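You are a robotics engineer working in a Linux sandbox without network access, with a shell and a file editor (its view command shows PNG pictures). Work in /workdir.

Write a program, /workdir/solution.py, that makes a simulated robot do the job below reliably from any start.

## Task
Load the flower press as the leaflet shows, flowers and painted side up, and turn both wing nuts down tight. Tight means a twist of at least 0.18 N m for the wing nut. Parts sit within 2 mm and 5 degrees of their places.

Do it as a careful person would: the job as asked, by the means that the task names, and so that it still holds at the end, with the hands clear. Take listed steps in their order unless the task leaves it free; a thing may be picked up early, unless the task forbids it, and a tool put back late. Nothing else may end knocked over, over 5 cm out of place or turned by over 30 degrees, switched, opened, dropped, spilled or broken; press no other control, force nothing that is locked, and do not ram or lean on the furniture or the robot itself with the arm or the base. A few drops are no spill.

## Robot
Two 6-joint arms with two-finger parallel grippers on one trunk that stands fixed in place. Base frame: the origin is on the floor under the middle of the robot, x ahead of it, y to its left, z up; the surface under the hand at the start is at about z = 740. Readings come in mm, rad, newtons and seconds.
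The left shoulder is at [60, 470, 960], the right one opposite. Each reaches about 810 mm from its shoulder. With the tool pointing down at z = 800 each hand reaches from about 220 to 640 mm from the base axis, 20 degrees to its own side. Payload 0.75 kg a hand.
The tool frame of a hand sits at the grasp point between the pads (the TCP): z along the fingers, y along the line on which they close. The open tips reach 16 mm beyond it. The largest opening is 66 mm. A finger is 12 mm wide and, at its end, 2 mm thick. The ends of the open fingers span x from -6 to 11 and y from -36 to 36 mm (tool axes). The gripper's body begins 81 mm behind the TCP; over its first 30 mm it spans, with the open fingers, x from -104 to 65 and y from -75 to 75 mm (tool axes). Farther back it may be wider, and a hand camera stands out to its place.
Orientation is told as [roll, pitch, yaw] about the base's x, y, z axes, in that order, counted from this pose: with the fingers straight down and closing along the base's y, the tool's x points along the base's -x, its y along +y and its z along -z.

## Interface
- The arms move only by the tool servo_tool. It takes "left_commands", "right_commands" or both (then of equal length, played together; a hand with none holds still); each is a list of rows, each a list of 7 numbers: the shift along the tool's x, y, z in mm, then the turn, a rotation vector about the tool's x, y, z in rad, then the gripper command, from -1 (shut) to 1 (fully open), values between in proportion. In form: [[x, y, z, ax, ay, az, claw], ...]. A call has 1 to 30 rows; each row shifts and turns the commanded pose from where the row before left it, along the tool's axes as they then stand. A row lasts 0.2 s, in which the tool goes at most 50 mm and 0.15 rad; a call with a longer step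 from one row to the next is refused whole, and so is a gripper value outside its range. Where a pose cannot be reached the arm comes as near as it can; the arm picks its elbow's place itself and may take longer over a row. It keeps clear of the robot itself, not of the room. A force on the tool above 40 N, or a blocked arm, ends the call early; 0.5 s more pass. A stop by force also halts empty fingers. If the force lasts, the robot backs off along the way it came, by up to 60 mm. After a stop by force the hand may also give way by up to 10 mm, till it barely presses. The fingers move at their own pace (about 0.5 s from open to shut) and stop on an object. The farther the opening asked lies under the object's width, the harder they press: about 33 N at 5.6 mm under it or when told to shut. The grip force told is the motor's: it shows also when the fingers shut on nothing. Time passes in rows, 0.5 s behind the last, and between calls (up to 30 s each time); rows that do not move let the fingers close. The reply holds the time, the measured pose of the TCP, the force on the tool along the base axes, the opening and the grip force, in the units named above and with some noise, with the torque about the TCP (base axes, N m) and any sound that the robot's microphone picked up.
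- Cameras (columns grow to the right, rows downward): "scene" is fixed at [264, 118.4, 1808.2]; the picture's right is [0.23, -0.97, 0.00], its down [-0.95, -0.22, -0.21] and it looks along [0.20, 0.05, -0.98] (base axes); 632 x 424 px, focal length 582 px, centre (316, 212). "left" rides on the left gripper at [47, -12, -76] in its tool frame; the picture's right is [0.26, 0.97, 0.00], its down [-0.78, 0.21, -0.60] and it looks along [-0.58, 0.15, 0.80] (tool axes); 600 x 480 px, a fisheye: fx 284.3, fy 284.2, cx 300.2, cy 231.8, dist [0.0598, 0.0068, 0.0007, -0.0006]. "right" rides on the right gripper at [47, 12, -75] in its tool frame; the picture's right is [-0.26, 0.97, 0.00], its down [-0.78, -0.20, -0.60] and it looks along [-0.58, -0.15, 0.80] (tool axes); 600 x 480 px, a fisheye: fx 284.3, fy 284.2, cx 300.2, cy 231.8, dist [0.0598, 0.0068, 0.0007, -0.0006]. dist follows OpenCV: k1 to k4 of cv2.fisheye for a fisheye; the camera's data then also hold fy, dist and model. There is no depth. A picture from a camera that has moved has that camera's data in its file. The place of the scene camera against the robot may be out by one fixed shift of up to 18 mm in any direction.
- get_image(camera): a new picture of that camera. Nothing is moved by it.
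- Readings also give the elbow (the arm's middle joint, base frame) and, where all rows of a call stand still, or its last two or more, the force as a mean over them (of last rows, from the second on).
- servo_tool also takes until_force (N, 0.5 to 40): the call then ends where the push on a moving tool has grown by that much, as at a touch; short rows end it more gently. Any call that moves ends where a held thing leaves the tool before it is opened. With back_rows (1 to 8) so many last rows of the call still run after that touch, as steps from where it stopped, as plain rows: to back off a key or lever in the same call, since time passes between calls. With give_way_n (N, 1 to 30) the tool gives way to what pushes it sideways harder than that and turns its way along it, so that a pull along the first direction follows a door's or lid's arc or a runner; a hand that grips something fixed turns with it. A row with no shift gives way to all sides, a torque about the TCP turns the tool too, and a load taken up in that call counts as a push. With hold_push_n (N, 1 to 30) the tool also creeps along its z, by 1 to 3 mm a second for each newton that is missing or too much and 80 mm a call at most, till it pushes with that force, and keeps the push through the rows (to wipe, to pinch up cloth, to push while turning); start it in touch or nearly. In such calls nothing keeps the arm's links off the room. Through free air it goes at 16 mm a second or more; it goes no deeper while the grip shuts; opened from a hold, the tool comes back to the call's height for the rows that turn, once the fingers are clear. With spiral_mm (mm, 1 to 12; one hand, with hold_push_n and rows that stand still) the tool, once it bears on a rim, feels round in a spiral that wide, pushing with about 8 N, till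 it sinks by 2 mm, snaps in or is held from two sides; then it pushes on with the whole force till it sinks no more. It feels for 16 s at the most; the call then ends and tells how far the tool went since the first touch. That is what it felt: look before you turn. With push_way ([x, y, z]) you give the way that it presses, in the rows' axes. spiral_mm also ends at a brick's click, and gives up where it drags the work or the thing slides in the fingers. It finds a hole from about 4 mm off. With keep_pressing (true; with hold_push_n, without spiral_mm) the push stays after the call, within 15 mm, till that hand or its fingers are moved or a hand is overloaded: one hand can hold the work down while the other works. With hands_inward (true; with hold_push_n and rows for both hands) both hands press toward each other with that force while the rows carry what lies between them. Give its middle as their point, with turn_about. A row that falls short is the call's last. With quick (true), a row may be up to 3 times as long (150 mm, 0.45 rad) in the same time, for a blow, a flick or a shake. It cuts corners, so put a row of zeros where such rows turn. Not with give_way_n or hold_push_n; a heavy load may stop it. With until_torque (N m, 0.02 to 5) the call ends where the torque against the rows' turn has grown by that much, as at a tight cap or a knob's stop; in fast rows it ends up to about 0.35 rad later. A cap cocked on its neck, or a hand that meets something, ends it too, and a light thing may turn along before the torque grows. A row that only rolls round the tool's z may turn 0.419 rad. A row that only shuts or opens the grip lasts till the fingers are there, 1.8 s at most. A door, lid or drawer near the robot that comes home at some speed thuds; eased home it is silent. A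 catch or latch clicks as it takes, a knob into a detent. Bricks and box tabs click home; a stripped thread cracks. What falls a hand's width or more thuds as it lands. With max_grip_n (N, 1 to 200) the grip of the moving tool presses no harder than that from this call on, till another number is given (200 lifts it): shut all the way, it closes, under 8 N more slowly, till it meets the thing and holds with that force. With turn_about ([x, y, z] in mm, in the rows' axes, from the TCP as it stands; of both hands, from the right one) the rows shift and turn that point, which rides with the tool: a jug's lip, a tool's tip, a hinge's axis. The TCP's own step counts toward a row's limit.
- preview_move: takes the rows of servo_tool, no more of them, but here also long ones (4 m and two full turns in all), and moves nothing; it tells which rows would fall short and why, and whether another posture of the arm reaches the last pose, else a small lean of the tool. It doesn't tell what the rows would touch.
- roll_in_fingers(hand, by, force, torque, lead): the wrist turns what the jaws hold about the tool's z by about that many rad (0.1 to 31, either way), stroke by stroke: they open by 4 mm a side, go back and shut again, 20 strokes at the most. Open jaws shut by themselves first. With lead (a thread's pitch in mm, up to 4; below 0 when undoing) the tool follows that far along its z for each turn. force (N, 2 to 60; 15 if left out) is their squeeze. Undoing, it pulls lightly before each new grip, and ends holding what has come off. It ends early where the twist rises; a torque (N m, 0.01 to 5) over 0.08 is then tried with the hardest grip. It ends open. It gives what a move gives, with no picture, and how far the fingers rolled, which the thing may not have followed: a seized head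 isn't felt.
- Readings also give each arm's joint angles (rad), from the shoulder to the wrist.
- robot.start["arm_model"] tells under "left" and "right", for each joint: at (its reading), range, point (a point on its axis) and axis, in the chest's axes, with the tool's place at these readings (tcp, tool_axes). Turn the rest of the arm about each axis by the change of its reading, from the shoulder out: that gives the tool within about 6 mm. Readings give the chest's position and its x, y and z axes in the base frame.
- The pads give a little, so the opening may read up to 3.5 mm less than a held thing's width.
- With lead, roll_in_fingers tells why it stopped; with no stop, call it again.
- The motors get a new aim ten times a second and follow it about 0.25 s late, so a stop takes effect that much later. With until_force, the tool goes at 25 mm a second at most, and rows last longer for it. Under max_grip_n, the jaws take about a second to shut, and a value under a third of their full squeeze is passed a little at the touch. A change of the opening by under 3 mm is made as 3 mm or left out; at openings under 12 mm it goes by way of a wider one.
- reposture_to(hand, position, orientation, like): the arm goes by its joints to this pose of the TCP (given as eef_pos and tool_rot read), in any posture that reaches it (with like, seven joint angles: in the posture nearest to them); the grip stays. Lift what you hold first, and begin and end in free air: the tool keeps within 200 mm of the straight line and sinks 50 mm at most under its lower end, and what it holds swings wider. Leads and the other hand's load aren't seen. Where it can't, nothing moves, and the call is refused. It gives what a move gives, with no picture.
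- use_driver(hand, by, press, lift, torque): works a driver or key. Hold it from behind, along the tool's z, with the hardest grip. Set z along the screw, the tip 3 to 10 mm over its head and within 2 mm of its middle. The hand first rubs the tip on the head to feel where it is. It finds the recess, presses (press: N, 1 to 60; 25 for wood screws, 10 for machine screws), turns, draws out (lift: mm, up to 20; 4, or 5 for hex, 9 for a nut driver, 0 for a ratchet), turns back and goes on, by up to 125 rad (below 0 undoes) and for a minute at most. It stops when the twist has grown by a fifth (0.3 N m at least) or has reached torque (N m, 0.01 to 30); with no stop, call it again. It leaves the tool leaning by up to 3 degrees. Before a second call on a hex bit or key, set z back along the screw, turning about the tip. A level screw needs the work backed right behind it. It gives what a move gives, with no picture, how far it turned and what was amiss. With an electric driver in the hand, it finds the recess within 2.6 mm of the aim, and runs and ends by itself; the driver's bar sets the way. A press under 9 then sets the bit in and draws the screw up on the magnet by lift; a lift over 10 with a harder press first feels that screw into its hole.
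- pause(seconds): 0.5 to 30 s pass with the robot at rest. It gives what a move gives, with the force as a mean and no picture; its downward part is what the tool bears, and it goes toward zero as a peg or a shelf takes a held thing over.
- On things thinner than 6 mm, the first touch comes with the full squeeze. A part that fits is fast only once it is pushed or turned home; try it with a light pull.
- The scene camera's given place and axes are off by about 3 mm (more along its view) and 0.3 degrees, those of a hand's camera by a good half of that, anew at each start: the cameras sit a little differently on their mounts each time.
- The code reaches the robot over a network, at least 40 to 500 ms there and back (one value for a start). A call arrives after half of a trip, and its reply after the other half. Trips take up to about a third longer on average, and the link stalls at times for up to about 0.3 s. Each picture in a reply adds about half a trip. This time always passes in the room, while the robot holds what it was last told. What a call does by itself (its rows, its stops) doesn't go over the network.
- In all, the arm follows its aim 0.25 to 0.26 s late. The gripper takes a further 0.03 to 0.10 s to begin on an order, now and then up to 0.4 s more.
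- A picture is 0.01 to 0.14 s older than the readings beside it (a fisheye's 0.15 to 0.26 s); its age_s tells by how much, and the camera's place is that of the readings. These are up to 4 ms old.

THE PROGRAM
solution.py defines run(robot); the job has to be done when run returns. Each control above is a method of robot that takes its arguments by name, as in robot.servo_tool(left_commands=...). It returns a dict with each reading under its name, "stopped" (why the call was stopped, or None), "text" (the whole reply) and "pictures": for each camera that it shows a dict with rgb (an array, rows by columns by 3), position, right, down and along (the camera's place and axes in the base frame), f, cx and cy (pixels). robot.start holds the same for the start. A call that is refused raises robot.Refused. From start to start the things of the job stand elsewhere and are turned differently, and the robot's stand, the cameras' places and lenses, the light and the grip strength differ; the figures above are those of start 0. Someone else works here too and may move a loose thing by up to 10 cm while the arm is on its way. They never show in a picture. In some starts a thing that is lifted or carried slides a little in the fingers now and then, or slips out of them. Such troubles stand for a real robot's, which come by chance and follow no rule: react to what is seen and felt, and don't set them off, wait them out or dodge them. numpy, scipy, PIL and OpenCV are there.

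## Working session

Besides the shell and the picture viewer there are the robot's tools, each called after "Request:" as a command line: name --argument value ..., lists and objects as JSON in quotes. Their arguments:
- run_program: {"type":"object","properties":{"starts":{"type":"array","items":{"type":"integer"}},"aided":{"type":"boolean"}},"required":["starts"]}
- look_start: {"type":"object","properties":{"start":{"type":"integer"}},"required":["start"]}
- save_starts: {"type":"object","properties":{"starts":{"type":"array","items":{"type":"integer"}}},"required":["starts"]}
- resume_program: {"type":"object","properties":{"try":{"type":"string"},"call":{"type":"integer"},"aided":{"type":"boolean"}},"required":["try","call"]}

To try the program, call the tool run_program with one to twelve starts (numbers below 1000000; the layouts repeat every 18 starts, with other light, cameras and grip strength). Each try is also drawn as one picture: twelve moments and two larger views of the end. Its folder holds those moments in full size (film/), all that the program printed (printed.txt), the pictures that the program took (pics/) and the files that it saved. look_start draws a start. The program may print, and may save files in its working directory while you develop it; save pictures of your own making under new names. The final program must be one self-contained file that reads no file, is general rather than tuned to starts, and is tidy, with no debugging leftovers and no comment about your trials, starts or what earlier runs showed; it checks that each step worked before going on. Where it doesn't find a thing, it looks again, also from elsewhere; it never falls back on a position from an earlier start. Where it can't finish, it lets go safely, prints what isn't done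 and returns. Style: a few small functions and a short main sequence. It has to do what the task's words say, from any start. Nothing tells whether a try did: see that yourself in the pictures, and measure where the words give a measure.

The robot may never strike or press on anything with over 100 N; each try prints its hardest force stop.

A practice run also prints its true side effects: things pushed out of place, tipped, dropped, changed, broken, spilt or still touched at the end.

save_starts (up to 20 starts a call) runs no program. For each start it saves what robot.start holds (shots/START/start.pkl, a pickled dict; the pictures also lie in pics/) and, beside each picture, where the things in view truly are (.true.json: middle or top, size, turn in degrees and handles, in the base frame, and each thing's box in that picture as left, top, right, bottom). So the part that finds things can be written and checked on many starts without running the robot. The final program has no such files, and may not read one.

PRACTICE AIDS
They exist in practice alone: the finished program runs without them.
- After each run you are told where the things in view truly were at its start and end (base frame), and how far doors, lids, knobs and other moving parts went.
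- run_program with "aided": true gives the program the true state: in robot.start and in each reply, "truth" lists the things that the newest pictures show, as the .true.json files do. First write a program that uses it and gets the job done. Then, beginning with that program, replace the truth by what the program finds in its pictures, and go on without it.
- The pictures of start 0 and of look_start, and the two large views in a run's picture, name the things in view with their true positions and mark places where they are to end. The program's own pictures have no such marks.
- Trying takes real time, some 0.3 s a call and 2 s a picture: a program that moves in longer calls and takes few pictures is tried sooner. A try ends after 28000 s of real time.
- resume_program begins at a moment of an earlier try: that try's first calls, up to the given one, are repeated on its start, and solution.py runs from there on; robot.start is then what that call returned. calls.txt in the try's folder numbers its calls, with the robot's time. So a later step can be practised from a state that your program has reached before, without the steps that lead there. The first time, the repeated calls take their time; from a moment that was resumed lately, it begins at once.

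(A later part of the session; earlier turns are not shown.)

```bash
cd /workdir; cat src/f_survey.py src/g_plan.py
```

```text
# ---------------------------------------------------------------- the survey

def hand(x, y, z, yaw=0., tilt=0.):
    """Tool pose; yaw is where its camera looks, and a negative tilt points the fingers that way too."""
    return flat(x, y, z, yaw) @ DOWN @ turn("y", tilt)


def bearing(arm, point):
    return np.arctan2(*(point[:2] - SHOULDER[arm.side][:2])[::-1])


class Job:
    """Both arms, and what is known of the table."""

    def __init__(self, robot):
        rig = Rig(robot)
        self.arms = [Arm(rig, "left"), Arm(rig, "right")]
        self.things, self.busy, self.table = [], list(self.arms), Table()
        self.site, self.layers, self.washers, self.strokes = None, [], [], {}

    def use(self, arm):
        """Parks the other arm at its side of the table."""
        for other in self.busy:
            if other is not arm:
                rise(other, 880)
                other.move(hand(330, 470 * other.sign, 980))
        self.busy = [arm]
        return arm

    def wanted(self):
        """The kinds of the things that should lie on the table."""
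        return ["base", *LAYERS[len(self.layers):], *["washer"] * (2 - len(self.washers)), *["nut"] * (2 - len(self.strokes))]

    @property
    def press(self):
        return must(next(iter(self.all("base")), None), "the base")

    def stack(self):
        return sum(THICKNESS[kind] for kind in self.layers)

    def all(self, kind):
        return [thing for thing in self.things if thing.kind == kind]


def aloft(arm, pose, height=CLEAR):
    """A pose raised to a height, and drawn toward the shoulder as far as that takes."""
    inward = flat(0, 0, 0, bearing(arm, pose[:3, 3]))[:3, 0] * -1
    for back in range(0, 200, 5):
        raised = shift(*back * inward + (0, 0, max(height - pose[2, 3], 0))) @ pose
        if arm.solve(raised)[2] > BEND + .25:
            break
    return raised


def rise(arm, height=CLEAR):
    if arm.pose()[2, 3] < height - 8:
        return arm.move(aloft(arm, arm.pose(), height), straight=True, pace=.6)


def travel(arm, goal, height=CLEAR):
    """Goes to a pose over the top of all that is on the table."""
    stopped = rise(arm, height) or arm.move(aloft(arm, goal, height))
    if stopped or goal[2, 3] < height and arm.move(goal, straight=True, pace=.6):
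        raise Trouble("the arm was stopped on its way")


SWEEPS = ([(420, y, -90, tilt) for y, tilt in ((120, -20), (110, 0), (210, 0), (330, 0), (460, 0), (590, 0), (700, 0))],
          [(x, y, 0, 0) for x, y in ((270, 560), (400, 560), (540, 500), (520, 260), (400, 140), (270, 120))],
          [(x, y, -70, tilt) for x, y, tilt in ((330, 60, -10), (330, 200, 0), (520, 180, -15), (560, 280, 0), (560, 400, 0), (500, 530, 0), (400, 660, 0))])


def sweep(job, arm, number):
    """Yields views of the arm's half of the table; each number gives other ones."""
    job.use(arm).grip(10)
    for x, y, yaw, tilt in SWEEPS[number]:
        travel(arm, hand(x, y * arm.sign, 1020, np.radians(yaw) * arm.sign, np.radians(tilt)))
        yield arm.look()


def circle(job, arm, point):
    """Yields near views of a point, with the hand turned and tilted in many ways."""
    job.use(arm)
    for yaw, tilt, distance in ((-1.5, 0, 110), (-.8, -.4, 130), (0, -.1, 110), (.8, .3, 140), (1.5, -.3, 110), (2.4, .5, 90)):
        for back in np.linspace(0, .5, 11):
            aim = point + back * (SHOULDER[arm.side] - point) * (1, 1, 0)
            M = hand(*aim, bearing(arm, point) + arm.sign * yaw, tilt) @ shift(z=-distance)
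            if arm.reaches(M):
                arm.move(M)
                yield arm.look()
                break


def take_stock(job, views=()):
    """Lists the things on the table and maps it, looking from more places while some are missing."""
    views, found, done = list(views), [], 0
    for number in range(len(SWEEPS)):
        if number or not views:
            views += [view for arm in job.arms for view in sweep(job, arm, number)]
        for view in views[done:]:
            plates = [plate for plate in find_plates(view) if plate.kind != "base"]
            found += [thing for thing in find_press(view, job.stack()) + plates + find_washers(view) + find_nuts(view) if thing.pose[0, 3] < 775]
        done = len(views)
        wanted, job.things = job.wanted(), []
        for thing in sorted(found, key=lambda thing: (thing.kind != "base", -thing.matched)):
            if thing.kind in wanted and all(norm((thing.pose - other.pose)[:2, 3]) > 25 for other in job.all(thing.kind) + job.all("base")):
                wanted.remove(thing.kind)
                job.things.append(thing)
        note("groups", wanted, [(t.kind, round(t.matched, 2), *t.pose[:3, 3].round().tolist()) for t in job.things])
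        if not wanted:
            break
    job.table = Table(views)


def look_at(job, arm, point, distance=80):
    """A view of a point from above, from as near as the arm gets."""
    poses = (hand(*point, bearing(arm, point) + yaw, tilt) @ shift(15, 0, -distance - back)
             for back in (0, 50, 100, 150) for tilt in (0, -.3, -.6, -.8) for yaw in (0, .6, -.6, 1.2, -1.2))
    travel(job.use(arm), next((pose for pose in poses if arm.reaches(pose)), arm.pose()), TABLE + 130)
    return arm.look()


def study(arm, view):
    """Keeps a view's plates for calibrate, and gives them."""
    plates = [plate for plate in find_plates(view) if plate.kind in RESTING]
    for plate in plates:
        arm.remember(view, plate)
    return plates


def survey(job):
    """Calibrates both arms on the plates and lists the things on the table."""
    views, plates = [], []
    for arm in job.arms:
        for view in sweep(job, arm, 0):
            views.append((arm, view))
            plates += study(arm, view)
        near = [plate.pose[:3, 3] for plate in plates if plate.kind != "base" and (plate.pose[1, 3] - 80) * arm.sign > 0]
        for view in circle(job, arm, np.mean(near, 0)):
            study(arm, view)
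        calibrate([arm])
    middle = min(plates, key=lambda plate: abs(plate.pose[1, 3]) + plate.pose[0, 3]).pose[:3, 3]
    for arm in job.arms[::-1]:
        views.append((arm, look_at(job, arm, middle, 140)))
        study(*views[-1])
    calibrate(job.arms)
    take_stock(job, [arm.posed(view) for arm, view in views])


# ---------------------------------------------------------------- planning

class Table:
    """A map of where the table is bare."""

    def __init__(self, views=()):
        self.points = grid(400, 800, CELL) + (550, 0, TABLE + 5)
        self.bare = self.points[..., 0] < 230
        for view in views:
            tint, _, seen = view.colours(np.eye(4), self.points)
            near = norm(self.points - view.pose[:3, 3], axis=2) < 2 * (view.pose[2, 3] - TABLE)
            self.bare |= seen & near & (norm(tint, axis=2) < .17)

    def cells(self, points):
        return (points[..., :2] - self.points[0, 0, :2]) / CELL

    def heights(self, things, gone=()):
        """Height of the top of whatever stands on each cell."""
        heights = np.where(self.bare, TABLE, TABLE + 19).astype(np.float32)
        for thing in [*gone, *(thing for thing in things if thing not in gone)]:
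            corners = place(thing.pose, BOUNDS[thing.kind])
            outline = cv2.convexHull(np.round(self.cells(corners)).astype(np.int32))
            cv2.fillConvexPoly(heights, outline, TABLE if thing in gone else corners[:, 2].max())
        return heights

    def under(self, heights, points):
        return sample(heights, self.cells(points)[None])[0]


def block(half_x, half_y, low, high):
    return np.array([(*corner, z) for corner in box(half_x, half_y) for z in (low, high)])


BOUNDS = {kind: block(87, 29, -thickness, 0) for kind, thickness in THICKNESS.items()}
BOUNDS.update(base=block(89, 31, -14, BOLT_LENGTH), washer=block(9, 9, -2, 0), nut=block(9, 19, -2, 19))
BODY = np.array([(x, y, z) for xs, half, z in (((-22, 0, 22), 78, -70), ((40, 58), 22, -68), ((66,), 22, -80), ((-104, -90, -75, -60), 35, -86))
                 for x in xs for y in np.linspace(-half, half, half // 7 + 1)])


def fingers(opening):
    return np.array([(x, side * (opening / 2 + y), z) for z, (left, right), thick in
                     ((16, (-2.5, 7.5), 2), (8, (-5, 10), 5), (0, (-8, 12), 7), (-20, (-16, 16), 14), (-55, (-32, 32), 24))
                     for x in np.linspace(left, right, 3) for y in (0, thick) for side in (1, -1)])


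class Grasp:
    """A way to hold a thing: the tool's pose in the thing's frame, the width held, and how little it is liked."""

    def __init__(self, point, width, cost, yaw=0, tilt=0, lean=0):
        yaw, tilt, lean = np.radians([yaw, tilt, lean])
        self.pose = flat(*point, yaw) @ DOWN @ turn("y", tilt) @ turn("x", lean) @ shift(*-PINCH)
        self.width, self.opening, self.cost = width, min(width + 12, 66), cost
        self.fingers = fingers(self.opening)


def grasps(thing):
    if thing.kind == "base":
        return [Grasp((bolt, 0, 30), 6, (tilt / 25) ** 2, yaw, -tilt)
                for bolt in BOLTS for yaw in range(0, 360, 15) for tilt in (0, 15, 30, 42, 52)]
    if thing.kind == "washer":
        return [Grasp((0, 0, 0), 18, (tilt / 15) ** 2 + abs(yaw) / 10, flip + yaw, -tilt)
                for flip in (0, 180) for yaw in (0, 15, -15) for tilt in (0, 10, 20, 30)]
    if thing.kind == "nut":
        return ([Grasp((0, 0, 12), 34, 0, flip, tilt) for flip in (0, 180) for tilt in range(-140, 141, 5)]
                + [Grasp((0, 0, 6), 12, 4, yaw, 0, lean) for lean in (90, -90) for yaw in range(0, 360, 5)])
    z = -min(THICKNESS[thing.kind] / 2, 4)
    return [Grasp((-end * x, 0, z), 54, cost + (tilt / 15) ** 2 + abs(lean) / 2, 90 - 90 * end, -tilt, lean)
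            for x, cost in ((28, 0), (14, .5), (60, 1)) for end in (1, -1) for tilt in (0, 10, 20, 28, 36, 44) for lean in (0, 8, -8)]


def strain(job, arm, pose, grasp, heights):
    """How awkward a pose of the hand is; infinite where it is out of reach or its body meets something."""
    body, tips = place(pose, BODY), place(pose, grasp.fingers)
    if tips[:, 2].min() < TABLE or np.any(body[:, 2] < np.maximum(job.table.under(heights, body) + 6, TABLE + 13)) or not arm.reaches(pose):
        return np.inf
    q = arm.solve(pose)
    return (.03 * np.maximum(np.minimum(job.table.under(heights, tips), TABLE + 20) - tips[:, 2], 0).sum() + max(abs(q[5]) - 2, 0) * 3
            + max(BEND + .8 - q[2], 0) * 2 + (1 - abs(pose[2, 2])))


def swings_clear(arm, thing, grasp, goal):
    """Whether a load stays off the robot's body and above the things on the table on its way to a goal."""
    start, end = (arm.solve(aloft(arm, pose @ grasp.pose)) for pose in (thing.pose, goal))
    way = np.vstack([place(arm.tool(q) @ inv(grasp.pose), BOUNDS[thing.kind]) for q in np.linspace(start, end, 9)])
    return way[:, 0].min() > TRUNK and way[:, 2].min() > TABLE + 45


def plan(job, things, goals, choices=grasps):
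    """The best arm, thing, grasp and goal; goals gives pairs of a cost and a pose for a thing."""
    best, least = None, np.inf
    for thing in things:
        heights, picks = job.table.heights(job.things, [thing]), []
        for grasp in choices(thing):
            lift = max(TABLE + 1.5 - place(thing.pose @ grasp.pose, grasp.fingers)[:, 2].min(), 0)
            grasp.pose = inv(thing.pose) @ shift(z=lift) @ thing.pose @ grasp.pose
            picks += [(grasp.cost + .2 * lift + strain(job, arm, thing.pose @ grasp.pose, grasp, heights), arm, grasp)
                      for arm in job.arms if lift < 6]
        ends = sorted(goals(thing), key=lambda end: end[0])
        for cost, arm, grasp in sorted(picks, key=lambda pick: pick[0]):
            for extra, goal in ends:
                if cost + extra >= least - .05:
                    break
                total = cost + extra + strain(job, arm, goal @ grasp.pose, grasp, heights)
                if total < least and swings_clear(arm, thing, grasp, goal):
                    best, least = (arm, thing, grasp, goal), total
    note("plan", best and (best[0].side, best[1].kind, best[1].pose[:3, 3].round(), best[2].cost, round(least, 1), best[3][:3, 3].round()))
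    return best


def room(job, gone, more=()):
    """A function that tells how far points of the table are from anything that stands on it."""
    bare = job.table.heights([*job.things, *more], gone) <= TABLE
    distance = cv2.distanceTransform(cv2.medianBlur(bare.astype(np.uint8), 3), cv2.DIST_L2, 5) * CELL
    return lambda points: job.table.under(distance, np.array(points))


def end_hold(arm, press):
    """A pose in which an arm holds the loaded press by the end on its side, leaning outward; None if there is none."""
    end = np.sign(press[1, 0]) * arm.sign
    poses = (press @ Grasp((75 * end, 0, STACK - 3), 54, 0, 90 + 90 * end, -tilt).pose for tilt in (45, 49, 42))
    return next((pose for pose in poses if arm.reaches(pose)), None)


def work_places(job, gone):
    """Poses for the base, with their costs: on bare table, and where both arms reach both bolts."""
    distance, places = room(job, gone), []
    for x in range(257, 400, 8):
        for y in range(-90, 91, 15):
            for yaw in (0, -.15, .15, -.3, .3):
                pose = flat(x, y, RESTING["base"], np.pi / 2 + yaw)
                bolts = place(pose, [(bolt, 0, 0) for bolt in BOLTS])
                far = np.array([[norm((bolt - shoulder)[:2]) for bolt in bolts] for shoulder in SHOULDER.values()])
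                gap = distance(place(pose, grid(85, 27, 9).reshape(-1, 3))).min()
                if gap > 8 and bolts[:, 0].min() > 254 and far[(0, 1), (1, 0)].max() < 565:
                    places.append((max(40 - gap, 0) / 8 + np.maximum(far - 585, 0).sum() / 20 + abs(x - 273) / 100 + abs(y) / 100 + abs(yaw), pose))
    places.sort(key=lambda place: place[0])
    return [(cost, pose) for cost, pose in places[:60] if all(end_hold(arm, shift(-8) @ pose) is not None for arm in job.arms)][:6]


def nut_places(job, nut, upright, arms):
    """Poses on bare table, out of the press's way and near one of some arms, in which a nut may be put down."""
    distance = room(job, [nut], [Thing("base", job.site)])
    spots = grid(90, 345, 15).reshape(-1, 3) + (370, 0, TABLE)
    far = np.min([norm((spots - SHOULDER[arm.side])[:, :2], axis=1) for arm in arms], 0)
    costs = np.maximum(90 - distance(spots), 0) / 15 + norm(spots - nut.pose[:3, 3], axis=1) / 400 + np.maximum(far - 480, 0) / 40
    chosen = []
    for i in np.argsort(costs):
        if len(chosen) < 8 and far[i] < 575 and distance(spots[i:i + 1]) > 30 and all(norm(spots[i] - spots[j]) > 70 for j in chosen):
            chosen.append(i)
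    if upright:
        stances = [(lean ** 2 * 12, shift(z=7 * abs(np.sin(lean))) @ turn("y", lean)) for lean in (0, -.2, .2, -.4, .4, -.55, .55)]
    else:
        stances = [(0, shift(-9, 0, 7) @ turn("y", np.pi / 2))]
    return [(costs[i] + cost, flat(*spots[i], yaw) @ stance) for i in chosen for yaw in np.radians(np.arange(0, 360, 45)) for cost, stance in stances]
```

```bash
cd /workdir; cat src/h_skills.py src/i_steps.py src/j_main.py exp/dbg.py exp/all.py exp/all2.py
```

```text
# ---------------------------------------------------------------- handling things

DIP = np.eye(6)[1]


def slack(thing):
    """How far a thing that lies in view may be from where it is thought to be."""
    if thing.kind == "washer":
        return 5, 5, .5, .02, .02, .01
    if thing.kind == "nut":
        return (5, 5, .5, .01, .01, .3) if thing.pose[2, 2] > .7 else (.5, 5, 5, .3, .02, .1)
    return 10, 10, 3, .04, .04, .1


def refit(view, thing, span=0):
    """Measures a thing anew, seeking it within span mm of its place."""
    starts = [shift(x, y) @ thing.pose for x in {-span, 0, span} for y in {-span, 0, span}]
    radii = (4, 3, 2, 2) if thing.kind in ("nut", "washer") else (10, 6, 3, 2, 2)
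    pose, _, matched = max((fit([view], start, OUTLINES[thing.kind], slack(thing), radii) for start in starts), key=lambda found: found[2])
    note("refit", thing.kind, untwist(inv(thing.pose) @ pose) * (1, 1, 1, 1e3, 1e3, 1e3), round(matched, 2))
    record("fit", thing.kind, pose)
    if matched < .4:
        raise Trouble(f"the {thing.kind} is not where it was")
    thing.pose = pose


def in_hand(arm):
    """Measures how the load sits in the fingers."""
    view, kind = arm.look(), arm.load.kind
    pinch = shift(*PINCH)
    slips = [np.eye(4)] + [pinch @ turn("y", tilt) @ inv(pinch) for tilt in (.1, -.1)] + [shift(z=z) for z in (2, -2)]
    spread = (2, 2, 2, .15, .15, .05) if kind in THICKNESS else (.7, .7, .1, .02, .02, .02)
    pose, _, matched = best_fit(view, [arm.pose() @ slip @ arm.held for slip in slips[:5 if kind in THICKNESS else 1]], OUTLINES[kind], spread, (6, 4, 3, 2, 2))
    note("in hand", kind, untwist(inv(arm.pose()) @ pose @ inv(arm.held)) * (1, 1, 1, 1e3, 1e3, 1e3), round(matched, 2), arm.read("width"), (inv(arm.pose()) @ pose)[:3, 3])
    record("fit", kind, pose)
    if matched < .35 or not arm.holds():
        raise Trouble(f"the {kind} is not in the fingers")
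    arm.held = inv(arm.pose()) @ pose


def pick(job, arm, thing, grasp):
    job.use(arm).grip(grasp.opening)
    travel(arm, aloft(arm, thing.pose @ grasp.pose @ shift(z=-55), 0))
    for back, span, within in ((18, 4, 3), (0, 0, 1.2)):
        refit(arm.look(), thing, span)
        if arm.settle(thing.pose @ grasp.pose @ shift(z=-back), within, straight=True, pace=.4):
            raise Trouble(f"the hand was stopped on its way to the {thing.kind}")
    arm.held = inv(arm.pose()) @ thing.pose
    note("at grasp", untwist(inv(thing.pose @ grasp.pose) @ arm.pose()) * (1, 1, 1, 1e3, 1e3, 1e3))
    arm.grip(0, FORCE[thing.kind])
    arm.load, arm.grasp = thing, grasp
    if not arm.holds():
        raise Trouble(f"the fingers missed the {thing.kind}")
    if rise(arm, arm.pose()[2, 3] + 30):
        raise Trouble(f"the {thing.kind} did not come up")
    in_hand(arm)


def release(arm):
    """Opens the fingers and draws them back."""
    arm.grip(arm.grasp.opening)
    arm.load = None
    arm.move(aloft(arm, arm.pose() @ shift(z=-50), 0), straight=True, pace=.5)


def set_down(arm, goal):
    thing = arm.load
    travel(arm, shift(z=25) @ goal @ inv(arm.held))
    in_hand(arm)
    arm.settle(shift(z=5) @ goal @ inv(arm.held), 2, straight=True, pace=.4)
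    arm.move(shift(z=-.5) @ goal @ inv(arm.held), straight=True, pace=.15, touching=True)
    note("set down", untwist(inv(goal) @ arm.pose() @ arm.held) * (1, 1, 1, 1e3, 1e3, 1e3))
    release(arm)
    thing.pose = goal


def carry(job, arm, thing, grasp, goal):
    """Moves a thing to another place on the table."""
    pick(job, arm, thing, grasp)
    job.table.bare |= job.table.heights([], [thing]) <= TABLE
    set_down(arm, goal)
    if thing.kind == "nut" and goal[2, 2] > .7:
        thing.pose = flat(*goal[:2, 3], TABLE, heading(goal))
    refit(look_at(job, arm, thing.pose[:3, 3]), thing, 4)


def measure_press(job, view, span=0, bolts=BOLTS):
    """Measures the press, and then its bolts alone."""
    pose, _, matched = best_fit(view, around(job.press.pose, span), press_outline(job.stack()), (5, 5, 1.5, .003, .003, .1), (10, 6, 4, 2, 2))
    fine, metal = pose, 0
    if bolts:
        fine, _, metal = fit([view], pose, bolts_outline(job.stack(), bolts), (.5, .5, .1, .001, .001, .007 * len(bolts) - .006), (3, 2, 2))
    note("press", untwist(inv(job.press.pose) @ pose) * (1, 1, 1, 1e3, 1e3, 1e3), untwist(inv(pose) @ fine) * (1, 1, 1, 1e3, 1e3, 1e3), round(matched, 2), round(metal, 2))
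    record("fit", job.stack(), fine)
    if matched < .45:
        raise Trouble("the press is not where it was")
    job.press.pose = flat(*fine[:2, 3], RESTING["base"], heading(fine))
    return fine


def rehearse(job, arm, grasp, goal, bolts):
    """Measures the bolts with the empty hand, from where it will bring them a part; goal is in the press's frame."""
    job.use(arm).grip(66)
    if len(bolts) == 1:
        measure_press(job, look_at(job, arm, job.press.pose[:3, 3] + (0, 0, job.stack())), 6)
    travel(arm, shift(z=6) @ job.press.pose @ goal @ grasp.pose)
    return measure_press(job, arm.look(), 6 * (len(bolts) - 1), bolts) @ goal


def line_up(arm, goal, holes):
    """Stops just above a pose, such that a dip of the shoulder alone takes the holes to their places."""
    targets = place(goal, holes)

    def miss(q):
        a, b = (place(arm.tool(q + dip * DIP), holes) for dip in (0, .01))
        return (a + (b - a) * (targets - a)[:, 2:] / (b - a)[:, 2:] - targets)[:, :2].ravel()

    arm.settle(arm.tool(arm.solve(goal) - .01 * DIP), 1.5, pace=.3)
    for attempt in range(20):
        q = arm.joints()
        error = miss(q)
        if abs(error).max() < .25 + .025 * attempt:
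            break
        slopes = np.stack([miss(q + 1e-4 * e) - error for e in np.eye(6)[3:]], 1) / 1e-4
        q[3:] -= np.linalg.lstsq(slopes, error, rcond=.05)[0]
        arm.move(arm.tool(q))
    note("lined up", attempt, error, (place(arm.pose(), holes) - targets)[:, 2])


def thread_on(arm, goal, holes, least=2.5):
    """Lowers the load's holes over the bolts' tips, which they meet at goal; tells whether they went on."""
    line_up(arm, goal @ inv(arm.held), place(arm.held, holes))
    arm.look()
    q = arm.joints()
    q[1] = arm.solve(goal @ inv(arm.held))[1] + .015
    arm.move(arm.tool(q), pace=.04, touching=True)
    in_hand(arm)
    sunk = (place(goal, holes) - place(arm.pose() @ arm.held, holes))[:, 2]
    note("SUNK", arm.load.kind, sunk, arm.read("contact_force"))
    return sunk.min() > least


def slide_down(arm, depth):
    """Lowers the load along the bolts and lets it go."""
    arm.move(shift(z=-depth) @ arm.pose(), straight=True, pace=.2, touching=True)
    in_hand(arm)
    release(arm)


def nut_on_bolt(job, arm, bolt):
    """Measures a wing nut that sits on its bolt."""
    view = arm.look()
    seat = measure_press(job, view, 4, ()) @ shift(bolt, 0, job.stack() + 1 + max(STROKES - job.strokes[bolt], 0) / 2)
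    guesses = [seat @ turn("z", yaw) for yaw in np.arange(0, np.pi, .2)]
    pose, _, matched = best_fit(view, guesses, nut_outline, (1, 1, .5, .01, .01, .2), (5, 3, 2))
    note("nut", (inv(seat) @ pose)[:3, 3].round(1), "in tool", (inv(arm.pose()) @ pose)[:3, 3].round(1), round(heading(pose), 2), round(matched, 2), truth(arm))
    record("fit", "nut", pose)
    if matched < .3:
        raise Trouble("the wing nut is not on its bolt")
    return pose


def steady(job, arm):
    """Holds the painted board by its end."""
    measure_press(job, look_at(job, arm, job.press.pose[:3, 3] + (0, 30 * arm.sign, STACK)), 6, ())
    goal = must(end_hold(arm, job.press.pose), "hold of the press")
    arm.grip(66)
    travel(arm, goal @ shift(z=-25))
    if arm.settle(goal, 1.5, straight=True, pace=.4) or abs(arm.grip(0, FORCE["board"]) - 54) > 3:
        raise Trouble("the fingers missed the board")
    arm.send([arm.aim + .015 * DIP] * 2)


def stroke(arm, step):
    """Pushes the wings round with the fingers' edges; tells whether the twist rose to that of a tight nut."""
    arm.grip(20)
    aim, careful, tight = arm.aim + .008 * DIP, 0, False
    while not tight and arm.aim[5] < (2.5 if careful > 0 else 2.1):
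        stopped = arm.roll(aim, arm.aim[5] + .03 if careful > 0 else min(arm.aim[5] + 15 * step, 2.2), step, until_torque=.17)
        torque = arm.read("torque")[2]
        if stopped or torque > .25: status(arm, "roll")
        careful = 6 if stopped or torque > .3 else careful - 1
        tight = torque > TIGHT
    arm.roll(aim, arm.joints()[5] - .3, .1)
    arm.grip(48)
    arm.roll(aim - .008 * DIP, -1.7, .4)
    return tight


# ---------------------------------------------------------------- the steps of the job

def stand_nuts(job):
    """Stands the wing nuts that can be reached on their hubs, out of the press's way."""
    for nut in [nut for nut in job.all("nut") for _ in range(3)]:
        chosen = nut.pose[2, 2] < .7 and (plan(job, [nut], lambda nut: nut_places(job, nut, True, job.arms))
                                          or plan(job, [nut], lambda nut: nut_places(job, nut, False, job.arms)))
        if chosen:
            carry(job, *chosen)


def clear_site(job):
    """Chooses where the press is to be loaded, and gets the wing nuts ready beside it."""
    job.site = must(next(iter(work_places(job, job.all("nut") + [job.press])), None), "the base to a bare place")[1]
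    stand_nuts(job)


def bring_base(job):
    """Carries the base, by a bolt, to where both hands reach it well, and calibrates both arms on it."""
    def places(base):
        return [(cost + (1 - flip * pose[:3, 0] @ base.pose[:3, 0]) / 2, pose @ turn("z", np.arccos(flip)))
                for cost, pose in work_places(job, [base]) for flip in (1, -1)]

    chosen = must(plan(job, [job.press], places), "the base")
    carry(job, *chosen)
    job.site = job.press.pose
    for arm in sorted(job.arms, key=lambda arm: arm is not chosen[0]):
        arm.sightings = [sighting for sighting in arm.sightings if sighting[0] != "base"]
        study(arm, look_at(job, arm, job.press.pose[:3, 3], 130))
    calibrate(job.arms)


def add_layer(job, kind):
    thickness = THICKNESS[kind]
    top = job.stack() + thickness + (2 if kind == "board" else 5)
    arm, plate, grasp, goal = must(plan(job, job.all(kind), lambda plate: [
        (0, job.press.pose @ flat(0, 0, top, flip)) for flip in (0, np.pi)]), f"the {kind}")
    on_tips = shift(z=BOLT_LENGTH - .5 + thickness - top) @ inv(job.press.pose) @ goal
    goal = rehearse(job, arm, grasp, on_tips, BOLTS)
    pick(job, arm, plate, grasp)
    holes = [(bolt, 0, -thickness) for bolt in BOLTS]
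    for _ in range(2):
        travel(arm, shift(z=12) @ goal @ inv(arm.held))
        in_hand(arm)
        if thread_on(arm, goal, holes):
            slide_down(arm, (arm.pose() @ arm.held)[2, 3] - RESTING["base"] - top)
            job.things.remove(plate)
            job.layers.append(kind)
            measure_press(job, arm.look())
            return
    raise Trouble(f"the {kind} did not go over the bolts")


def add_washer(job, bolt):
    top = job.stack() + 7
    arm, washer, grasp, goal = must(plan(job, job.all("washer"), lambda washer: [
        (0, job.press.pose @ flat(bolt, 0, top, yaw)) for yaw in np.radians(np.arange(0, 360, 15))]), "a washer")
    goal = rehearse(job, arm, grasp, shift(z=BOLT_LENGTH + 1.5 - top) @ inv(job.press.pose) @ goal, [bolt])
    pick(job, arm, washer, grasp)
    travel(arm, shift(z=12) @ goal @ inv(arm.held))
    in_hand(arm)
    if not thread_on(arm, goal, [(0, 0, -2)]):
        raise Trouble("the washer did not go over its bolt")
    slide_down(arm, (arm.pose() @ arm.held)[2, 3] - RESTING["base"] - top)
    job.things.remove(washer)
    job.washers.append(bolt)
    measure_press(job, arm.look(), 0, [bolt])


def nut_to_bolt(job, bolt):
    """A plan to bring a standing wing nut to a bolt with the hand upright."""
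    holds = [Grasp((PINCH[0] * side, 0, 12), 34, 0, 90 + 90 * side) for side in (1, -1)]
    goals = [(0, job.press.pose @ flat(bolt, 0, BOLT_LENGTH, yaw)) for yaw in np.radians(np.arange(0, 360, 30))]
    return plan(job, job.all("nut"), lambda nut: goals, lambda nut: holds)


def sides(job, bolt):
    """The arm on a bolt's side, and the other one."""
    return job.arms[::1 if job.press.pose[1, 0] * bolt > 0 else -1]


def start_nut(job, bolt):
    """Sets a wing nut on a bolt and turns it on, held by its wings' tips and pressed down."""
    stand_nuts(job)
    if not nut_to_bolt(job, bolt):
        carry(job, *must(plan(job, job.all("nut"), lambda nut: nut_places(job, nut, True, sides(job, bolt)[:1])), "a wing nut"))
    arm, nut, grasp, goal = must(nut_to_bolt(job, bolt), "a wing nut")
    goal = goal @ turn("z", arm.solve(goal @ grasp.pose)[5] + 2.4)
    goal = rehearse(job, arm, grasp, inv(job.press.pose) @ goal, [bolt])
    pick(job, arm, nut, grasp)
    travel(arm, shift(z=12) @ goal @ inv(arm.held))
    in_hand(arm)
    if not thread_on(arm, goal, [(0, 0, 0)], 1):
        raise Trouble("the wing nut did not go onto its bolt")
    q = arm.joints()
    arm.roll(q + sag(q) + .025 * DIP, 2.5, .1)
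    status(arm, "started")
    arm.send([arm.joints() + sag(arm.joints())] * 2)
    release(arm)
    job.things.remove(nut)
    job.strokes[bolt] = 0
    nut_on_bolt(job, arm, bolt)


def tighten(job, bolt):
    """Turns a wing nut down with the hand on its side, while the other hand keeps the press from turning along."""
    arm, other = sides(job, bolt)
    steady(job, other)
    job.busy = [arm, other]
    seat = place(job.press.pose, (bolt, 0, job.stack() + 2))
    arm.grip(48)
    travel(arm, hand(*seat + (0, 0, 50), bearing(arm, seat) + 1.7))
    for _ in range(STROKES + 8):
        nut, left = nut_on_bolt(job, arm, bolt), STROKES - job.strokes[bolt]
        across = (hand(*nut[:2, 3], seat[2] + 20 + max(left / 2 - 3, 0), heading(nut) + quarter) for quarter in (-np.pi / 2, np.pi / 2))
        if arm.settle(min(across, key=lambda pose: abs(arm.solve(pose)[5] + 1.1)), 1.5, straight=True, pace=.6):
            raise Trouble("the hand was stopped on its way to the wing nut")
        job.strokes[bolt] += 1
        if stroke(arm, .14 if left > 3 else .04):
            note("TIGHT after", job.strokes[bolt])
            if left > 4:
                raise Trouble("the wing nut stuck before it was down")
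            return let_go(job)
    raise Trouble("the wing nut did not come tight")


def let_go(job):
    """Puts back what a hand still holds, and lifts the hands clear."""
    for arm in job.busy:
        try:
            if arm.holds():
                set_down(arm, arm.load.pose)
        except Trouble:
            pass
        arm.load = None
        arm.grip(min(arm.read("width") + 12, 66))
        rise(arm)


def attempt(job, step, *arguments):
    """Does a step; where it goes wrong, frees the hands, looks over the table anew and tries again."""
    for again in range(4):
        note("STEP", step.__name__, *arguments, "t", job.arms[0].rig.reply["time"], "call", job.arms[0].rig.calls)
        save(job)
        try:
            if again:
                take_stock(job)
            step(job, *arguments)
            return True
        except (Trouble, job.arms[0].rig.robot.Refused) as why:
            note("TROUBLE", why)
            print(f"Trouble: {why}.")
            let_go(job)
    return False


def main(robot):
    job = Job(robot)
    steps = [("look over the table", survey), ("stand the wing nuts up", clear_site), ("bring the base", bring_base)]
    steps += [(f"lay on the {kind}", add_layer, kind) for kind in LAYERS]
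    steps += [("put on a washer", add_washer, bolt) for bolt in BOLTS]
    steps += [(name, step, bolt) for name, step in (("start a wing nut", start_nut), ("tighten a wing nut", tighten)) for bolt in BOLTS]
    while steps and attempt(job, *steps[0][1:]):
        steps.pop(0)
    print("Not done: " + "; ".join(step[0] for step in steps) if steps else "The press is loaded and both wing nuts are tight.")


import pickle
def record(*a):
    if a[0] == "pic": a = a[:3] + ({**a[3], "rgb": cv2.imencode(".png", a[3]["rgb"])[1]},) + a[4:]
    with open("log.pks", "ab") as f: pickle.dump(a, f)
def note(*a):
    record("note", " ".join(map(str, a)))
    with open("notes.txt", "a") as f: print(*a, file=f)
def save(job):
    state = dict(things=[(t.kind, t.pose) for t in job.things], washers=list(job.washers), strokes=dict(job.strokes), bare=job.table.bare, layers=list(job.layers),
                 site=getattr(job, "site", None), busy=[a.side for a in job.busy], arms=[(a.errors, a.aim, a.claw, a.sightings) for a in job.arms])
    pickle.dump(state, open(f"state_{job.arms[0].rig.calls}.pkl", "wb"))
def restore(job, path):
    state = pickle.load(open(path, "rb"))
    job.things = [Thing(*t) for t in state["things"]]
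    job.washers, job.strokes = state.get("washers", []), state.get("strokes", {})
    job.table.bare, job.layers, job.site = state["bare"], state["layers"], state["site"]
    job.busy = [a for a in job.arms if a.side in state["busy"]]
    for a, (errors, aim, claw, sightings) in zip(job.arms, state["arms"]):
        a.adjust(errors); a.aim, a.claw, a.sightings = aim, claw, sightings
class Counting:
    def __init__(self, robot, rig): self.robot, self.rig, self.start = robot, rig, robot.start
    def __getattr__(self, name):
        if name == "Refused": return self.robot.Refused
        def call(**arguments):
            self.rig.calls += 1
            reply = getattr(self.robot, name)(**arguments)
            if name == "get_image": record("truth", reply.get("truth"), self.rig.calls, reply.get("time"))
            return reply
        return call
_init = Rig.__init__
def _counting(self, robot): self.calls = 0; _init(self, Counting(robot, self))
Rig.__init__ = _counting
np.set_printoptions(precision=2, suppress=True, linewidth=200)
def run(robot):
    import traceback
    try: body(robot)
    except Exception: note(traceback.format_exc()); print("EXCEPTION, see notes")
def status(arm, tag):
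    r = arm.rig.reply
    lag = (arm.aim - arm.joints() - sag(arm.joints())) * 1e3
    note("  ", tag, "t", r["time"], "lag", lag[[1, 5]].round(), "q5", arm.joints()[5].round(2), "Tz", arm.read("torque")[2], "w", arm.read("width"), arm.read("grip_force"),
         (r["stopped"] or "")[:70], [t for t in r["text"].split("\n") if not t.startswith(("time", "left", "right", "chest", "stopped"))] or "")
def truth(arm):
    return [(t["centre"], t["yaw"]) for t in arm.rig.reply.get("truth", []) if "nut" in t["name"] and t["centre"][2] > 780 or "base" in t["name"]]


body = main


def extra(job):
    note("EXTRA")
    for arm in job.arms:
        for view in sweep(job, arm, 0): pass
    note("EXTRA end")
_bring = bring_base
def bring_base(job):
    _bring(job); extra(job)
_main = main
def body(robot):
    global Job
    _Job, jobs = Job, []
    def Job(robot): jobs.append(_Job(robot)); return jobs[0]
    _main(robot)
    note("END", jobs[0].arms[0].rig.reply["time"])
    extra(jobs[0])
```

```bash
cd /workdir; cat a69.py; echo ------; cat a73.py; echo ------; cat a77.py; echo -----; cat a78.py; echo ----; cat show.py; echo ----; cat a29.py; echo; cat dev.py dev2.py
```

```text
from a63 import *
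STANCES=[shift(z=h)@turn('y',np.radians(t))@turn('z',r)@shift(z=-9) for h,t,r in((9,0,0),(7,90,0),(7,90,.34),(7,90,-.34),(5.6,119,0))]
E0=12
def evidence(view,pose,outline,offsets,reach):
    rows,pixels,along=project(view,pose,outline)
    slopes=np.stack([view.pixels(shift(*e)@pose,rows[:,:3])-pixels for e in np.eye(3)])
    spots=pixels+np.tensordot(offsets,slopes,1)
    across=reach*along[:,::-1]*(-1,1)
    step=(sample(view.rgb,spots+across)-sample(view.rgb,spots-across))@CONTRAST.T
    e=np.einsum('ijk,ijk->ij',step,step)
    worth=rows[:,6]*(sample(view.clear,pixels[None])[0]>.99)
    return (e/(e+E0**2))@worth/(worth.sum()+8)
def seek(view,guesses,outline,slack,span,keep=6):
    scale=view.focal[0]/norm(guesses[0][:3,3]-view.pose[:3,3])
    offsets=grid(span,span,2/scale).reshape(-1,3)
    scores=np.array([evidence(view,g,outline,offsets,1.5) for g in guesses])
    out=[]
    for i in np.argsort(-scores.max(1))[:keep]:
        st=shift(*offsets[scores[i].argmax()])@guesses[i]
        pose,info,m=fit([view],st,outline,slack(st),(3,2,2))
        out.append((pose,m,evidence(view,pose,outline,np.zeros((1,3)),1)[0],scores[i].max()))
    return out
def nslack(p): return (3,3,1,.01,.01,.1) if p[2,2]>.7 else (1,3,3,.1,.03,.07)
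def right(p,t):
    c=place(p,(0,0,9));tilt=np.degrees(np.arccos(p[2,2]));roll=abs(p[2,1])>.17
    dy=(np.degrees(np.arctan2(p[1,1],p[0,1]))-t['yaw']+90)%180-90
    return norm(c[:2]-t['centre'][:2])<9 and abs(tilt-t['tilt'])<12 and roll==(t['tilt']==90 and t['foot_top_z'][0]<738) and abs(dy)<8
if __name__=='__main__':
    D=pickle.load(open('nuts1.pkl','rb'))[int(sys.argv[1])::2];R=[];rng=np.random.default_rng(0);t0=time.time()
    for s,e,t in D:
        v=view(e);c=np.array(t['centre'][:2])+rng.uniform(-2,2,2)
        G=[flat(*c,TABLE,y)@S for k,S in enumerate(STANCES) for y in np.radians(np.arange(0,360 if k else 180,10))]
        R.append(seek(v,G,nut_outline,nslack,7,12))
    pickle.dump(R,open(f'r{sys.argv[1]}.pkl','wb'));print((time.time()-t0)/len(D))
------
from a63 import *
def metal_spots(view):
    points,tint,seen=table_map(view,TABLE+10,1.25)
    grey=((norm(tint-METAL,axis=2)<.15)&(norm(tint,axis=2)>.17)&seen).astype(np.float32)
    r=norm(grid(32.5,32.5,1.25),axis=2)
    area=cv2.filter2D(grey,-1,np.clip(1-(r/20)**2,0,1))-cv2.filter2D(np.where(seen,grey,.1).astype(np.float32),-1,1.*(abs(r-27)<5))
    peaks=(area>25)&(area==cv2.dilate(area,np.ones((21,21),np.uint8)))
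    return list(zip(area[peaks],points[peaks]))
if __name__=='__main__':
  S=pickle.load(open('sweeps.pkl','rb'));ims=[]
  for k in sorted(S):
    E=S[k];sp=[];T={};P=[];V=[view(e) for e in E];tb=Table(V)
    b=cv2.erode((tb.bare&(tb.points[...,0]>=230)).astype(np.uint8),np.ones((9,9),np.uint8));hull=cv2.convexHull(cv2.findNonZero(b))
    for e,v in zip(E,V):
        sp+=[(a,p,v) for a,p in metal_spots(v) if p[0]<760 and cv2.pointPolygonTest(hull,tuple(tb.cells(p)),False)>0]
        for t in e[8]:
            if t['name'] in('wing nut','washer') and t['centre'][2]<760: T[tuple(t['centre'])]=t['name']
            elif t['size'][0]==170: P.append(flat(*t['centre'],np.radians(t['yaw'])))
    G=[]
    for a,p,v in sorted(sp,key=lambda x:-x[0]):
        if any(np.all(abs(place(inv(M),p)[:2])<(90,32)) for M in P): continue
        g=next((g for g in G if norm(g[1]-p)<25),None)
        if g: g[2]+=1
        else: G.append([a,p,1,v])
    out=''
    for a,p,n,v in G:
        m=[c for c in T if norm(np.array(c[:2])-p[:2])<18]
        out+={'wing nut':'N','washer':'W'}[T.pop(m[0])] if m else '.'
        if not m and k[1]==0: ims.append(crop(v,shift(*p),None,(0,0,0),50,116,f'{p[0]:.0f},{p[1]:.0f} {a:.0f}',False))
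    print(k,out,T or '',end=' | ')
  sheet(ims[:60],12)
------
from a63 import *
import re,copy,os
def data():
  if os.path.exists('reh.pkl'): return pickle.load(open('reh.pkl','rb'))
  D=[]
  for s in ALL:
    L=entries('026',s)
    for i,e in enumerate(L):
        if e[0]=='pic': pic=e
        if e[0]=='note' and e[1].startswith('STEP'): st=e[1].split()
        if e[0]=='fit' and not isinstance(e[1],str) and next((x[1] for x in L[i:] if x[0]=='note'),'').startswith('refit'):
            nxt=next((x[1] for x in L[i:] if x[0]=='note' and x[1].startswith(('SUNK','STEP'))),'')
            D.append((s,st[2],pic,e[1],BOLTS if st[1]=='add_layer' else [int(st[2])],e[2],nxt))
  pickle.dump(D,open('reh.pkl','wb'));return D
def chroma(v,k=1):
    w=copy.copy(v);w.rgb=v.rgb/(v.rgb.mean(2,keepdims=True)+.05)**k;return w
def new(v,guess,stack,bolts):
    pose,_,m=seek(v,[guess@turn('z',a) for a in(-.02,0,.02)],press_outline(stack),(5,5,1.5,.003,.003,.05),6)
    fine,_,metal=seek(v,[pose@turn('z',a) for a in np.arange(-2,3)*.006*(len(bolts)-1)],bolts_outline(stack,bolts),(.5,.5,.1,.001,.001,.007*len(bolts)-.006),3.5,None,outer_edge,1)
    return pose,m,fine,metal
def big(v,p,ol,c,label):
    im=crop(v,p,None,c,7,116,label,False);z=116/(14*284/norm(place(p,c)-v.pose[:3,3]));c0=v.pixels(p,[c])[0]
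    for u in v.pixels(p,ol((inv(p)@v.pose)[:3,3])[:,:3]): cv2.circle(im,tuple(np.round(((u-c0)*z+58)*16).astype(int)),12,(255,0,0),-1,cv2.LINE_AA,4)
    return im
if __name__=='__main__':
  K=float(sys.argv[1]);ims=[];rng=np.random.default_rng(0);R=[]
  for s,kind,pic,stack,bolts,old,nxt in data():
    v=view(pic)
    pose,m,fine,metal=new(v,flat(*old[:2,3]+rng.uniform(-3,3,2),754,heading(old)),stack,bolts)
    d=place(inv(old)@fine,[(b,0,48) for b in bolts])-[(b,0,48) for b in bolts]
    R.append((m,metal,abs(d[:,:2]).max()))
    if abs(d[:,:2]).max()>.7:
        for p in(old,fine):
            for b in sorted(list(bolts)*(3-len(bolts)),key=lambda b:norm(place(old,(b,0,48))-v.pose[:3,3])): ims.append(big(v,p,bolts_outline(stack,bolts),(b,0,47),f'{s} {kind}'+('!' if re.search(r'(\[| )(-|0\.)',nxt[:24]) else '')))
  print(len(R),len(ims)//4,np.percentile(R,[0,10,50,90],0));sheet(ims[:96],12)
-----
# in-hand fits
from a63 import *
import re
def in_hand_fit(v,kind,held):
    pivot=v.tool@shift(*PINCH);rel=inv(shift(*PINCH))@held
    if kind=='nut': G=[pivot@turn('y',t)@rel@turn('z',r) for t in np.arange(-.6,.61,.15) for r in(-.3,0,.3)];sl=(2,1,SZ,.02,.1,.02)
    elif kind=='washer': G=[pivot@turn('y',t)@rel for t in (0,)];sl=(2,1,SZ,.01,ST,.01)
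    return seek(v,G,OUTLINES[kind],sl,4,pivot)
kind=sys.argv[1];SZ=float(sys.argv[2]);ST=float(sys.argv[3]);ims=[];R=[]
for s,e,f,n,T in fits('026',ALL,'in hand '+kind):
    v=view(e);old=f[2];p,_,m=in_hand_fit(v,kind,inv(v.tool)@old)
    h=inv(v.tool)@p;d=inv(v.tool)@p@inv(old)@v.tool;c=place(h,(0,0,12 if kind=='nut' else 0));R.append((s,*c,untwist(d)[4],m))
    ims.append(crop(v,p,OUTLINES[kind],(0,0,9 if kind=='nut' else 0),24 if kind=='nut' else 14,150,f'{s} {m:.2f} {c[0]:.1f} {c[2]:.1f} {untwist(d)[4]:.2f}'))
print(np.percentile(R,[0,10,50,90,100],0));sheet(ims[:54],9)
----
"""show.py RUN START 'note prefix' nth count [crop x0 y0 x1 y1 scale cols]: pictures (with the fits made on them) after the nth such note"""
from dev2 import *
import os
def entries(run,s):
    d=f'/workdir/runs/{run}_start{s}/'
    if os.path.exists(d+'log.pkl'): return pickle.load(open(d+'log.pkl','rb'))
    L=[];f=open(d+'log.pks','rb')
    while 1:
        try: L.append(pickle.load(f))
        except Exception: return L
def shots(L,prefix,nth=0):
    i=[k for k,e in enumerate(L) if e[0]=='note' and e[1].startswith(prefix)][nth] if prefix else 0
    out=[];T=None
    for e in L[i:]:
        if e[0]=='truth': T=e[1:]
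        if e[0]=='pic': out.append([e+(T,),[]])
        if e[0]=='fit' and out: out[-1][1].append(e[1:])
    return out
def view(e):
    p=e[3] if e[3]['rgb'].ndim==3 else {**e[3],'rgb':cv2.imdecode(e[3]['rgb'],1)}
    v=View(p,e[7],e[4],e[5]);v.side=e[1];v.pose=e[6];v.mount=e[7];v.raw=p['rgb'];v.tool=v.pose@inv(v.mount);return v
def outline_of(k): return OUTLINES[k] if isinstance(k,str) else press_outline(k)
if __name__=='__main__':
    a=sys.argv;S=shots(entries(a[1],a[2]),a[3],int(a[4]))
    idx=eval(a[5]);idx=range(idx) if isinstance(idx,int) else idx
    x0,y0,x1,y1,sc,cols=[float(x) for x in a[6:]] or (0,0,600,480,.7,3)
    ims=[]
    for k in idx:
        e,F=S[k];im=draw(view(e),[('',p,outline_of(kk)) for kk,p in F],max(sc,1));z=max(sc,1)
        im=im[int(y0*z):int(y1*z),int(x0*z):int(x1*z)].copy();cv2.putText(im,str(k),(3,16),0,.6,(255,255,0),2);ims.append(im)
    sheet(ims,int(cols),min(sc,1))
----
# offline plan check on true layouts
import time,sys
exec(open('/workdir/solution.py').read())
from tab import truth
from dev import NAMES
note=lambda *a:None
class FakeArm(Arm):
    def __init__(s,side): s.side=side;s.sign=1 if side=='left' else -1;s.adjust(0*ERRORS)
def layout(s):
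    job=Job.__new__(Job);job.arms=[FakeArm('left'),FakeArm('right')];job.table=Table();job.table.bare[:]=True;job.layers=[];job.things=[]
    for t in truth(s):
        k=NAMES.get(t['name']);x,y,_=t['centre'];yaw=np.radians(t['yaw']);top=t['foot_top_z'][1]
        def paint(M,hx,hy): 
            m=job.table.bare.astype(np.uint8);cv2.fillConvexPoly(m,np.round(job.table.cells(place(M,np.c_[box(hx,hy),[0]*4]))).astype(np.int32),0);job.table.bare=m>0
        if t['name']=='washer rest': paint(flat(x,y,0,yaw),39,20)
        elif t['name']=='drying rest':
            for o in(-45,45): paint(flat(x,y,0,yaw)@shift(y=o),t['size'][0]/2,5)
        elif k=='nut': job.things.append(Thing(k,flat(x,y,747,yaw+np.pi/2*int(sys.argv[1]))@shift(x=-9)@turn('y',np.pi/2)))
        elif k=='washer': job.things.append(Thing(k,flat(x,y,756,yaw-np.pi/2)))
        else: job.things.append(Thing(k,flat(x,y,754 if k=='base' else 752 if k=='board' else top,yaw)))
    return job
def desc(c):
    a,t,g,goal=c;M=t.pose@g.pose;N=goal@g.pose
    return f'{t.kind}:{a.side[0]}{np.degrees(np.arccos(-M[2,2])):.0f}/{np.degrees(np.arccos(-N[2,2])):.0f}'
class Done(Exception): pass
def carry(job,*c):
    out.append(desc(c)+str(c[3][:2,3].round().astype(int)));t=c[1];job.table.bare|=job.table.heights([],[t])<=TABLE
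    t.pose=flat(*c[3][:2,3],TABLE,heading(c[3])) if t.kind=='nut' and c[3][2,2]>.7 else c[3]
def rehearse(job,arm,grasp,goal,bolts): raise Done
def study(*a): pass
def look_at(*a): pass
def calibrate(*a): pass
_plan=plan
def plan(*a):
    global last
    last=_plan(*a);return last
if __name__=='__main__':
  for s in eval(sys.argv[2]):
    job=layout(s);t0=time.time();out=[]
    for a in job.arms: a.sightings=[]
    steps=[(clear_site,),(bring_base,),*[(add_layer,k) for k in LAYERS],*[(add_washer,b) for b in BOLTS],*[(start_nut,b) for b in BOLTS]]
    for st,*a in steps:
        try: st(job,*a)
        except Trouble as e: out.append(f'FAIL {st.__name__}')
        except Done:
            c=last;job.things.remove(c[1])
            if st is add_layer: job.layers.append(a[0])
            if not desc(c).endswith('0/0') or desc(c)[-4].isdigit() or st is start_nut: out.append(desc(c))
    out.append('hold'+''.join('+-'[end_hold(a,job.press.pose) is None] for a in job.arms))
    print(s,*out,f'{time.time()-t0:.0f}s',flush=True)

import pickle,glob,time,sys
for f in('a_geom','a0_const','c_see','d_find'): exec(open(f'/workdir/src/{f}.py').read())
from tab import truth
np.set_printoptions(precision=2,suppress=True,linewidth=200)
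NAMES={'cardboard pad':'pad','daisy blotter':'daisy','violet blotter':'violet','fern blotter':'fern','painted board':'board','press base':'base','washer':'washer','wing nut':'nut'}
def pics(run,s):
    for e in pickle.load(open(f'/workdir/runs/{run}_start{s}/log.pkl','rb')):
        if e[0]=='pic':
            v=View(e[3],e[1],e[4],66);v.pose=forward(e[1],e[4])@MOUNT[e[1]];v.tag,v.raw=e[2],e[3]['rgb'];yield v
def draw(v,items,sc=1):
    im=v.raw.copy();im[v.clear<1]=im[v.clear<1]//2+np.array([60,0,60],np.uint8)
    im=cv2.resize(im,None,fx=sc,fy=sc,interpolation=cv2.INTER_CUBIC)
    for name,pose,ol in items:
        uv=v.pixels(pose,ol((inv(pose)@v.pose)[:3,3])[:,:3])
        for u in uv:
            if np.all(abs(u)<3000): cv2.circle(im,tuple(np.round(((u+.5)*sc-.5)*16).astype(int)),10,(255,0,0),-1,cv2.LINE_AA,4)
        if name: cv2.putText(im,name,tuple((uv.mean(0)*sc).astype(int)),0,.5,(255,255,0),2)
    return im
def sheet(ims,cols,sc=1,f='/workdir/pics/m.png'):
    ims=[cv2.resize(i,None,fx=sc,fy=sc,interpolation=cv2.INTER_AREA) for i in ims]
    while len(ims)%cols: ims.append(ims[0]*0)
    cv2.imwrite(f,np.vstack([np.hstack(ims[i:i+cols]) for i in range(0,len(ims),cols)])[...,::-1])
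from a22 import *
for f in('e_arm','f_survey','g_plan','h_skills','i_steps'): exec(open(f'/workdir/src/{f}.py').read())
def note(*a): print(*a)
def record(*a): pass
class FakeArm(Arm):
    def __init__(self,side):
        self.side,self.sign,self.sightings=side,1 if side=='left' else -1,[];self.adjust(0*ERRORS)
def calibrated(V):
    arms={s:FakeArm(s) for s in('left','right')}
    for v in V:
        a=arms[v.side];a.posed(v)
        for p in find_plates(v): a.remember(v,p)
    for a in arms.values(): calibrate([a])
    calibrate(list(arms.values()))
    return arms
def survey_views(run,s):
    V=[]
    for e in pickle.load(open(f'/workdir/runs/{run}_start{s}/log.pkl','rb')):
        if e[0]=='note' and e[1].startswith('groups'): break
        if e[0]=='pic':
            v=View(e[3],e[1],e[4],e[5]);v.raw=e[3]['rgb'];V.append(v)
    return V
def stored(f):
    for k,L in pickle.load(open(f,'rb')).items():
        def gen(L=L):
            for side,q,raw,pose,focal,centre,lens,op in L:
                v=View(dict(f=focal[0],fy=focal[1],cx=centre[0],cy=centre[1],dist=list(lens[:4][::-1]),rgb=raw),MOUNT[side],q,op);v.side=side;v.pose,v.raw=pose,raw;yield v
        yield k,gen()
```

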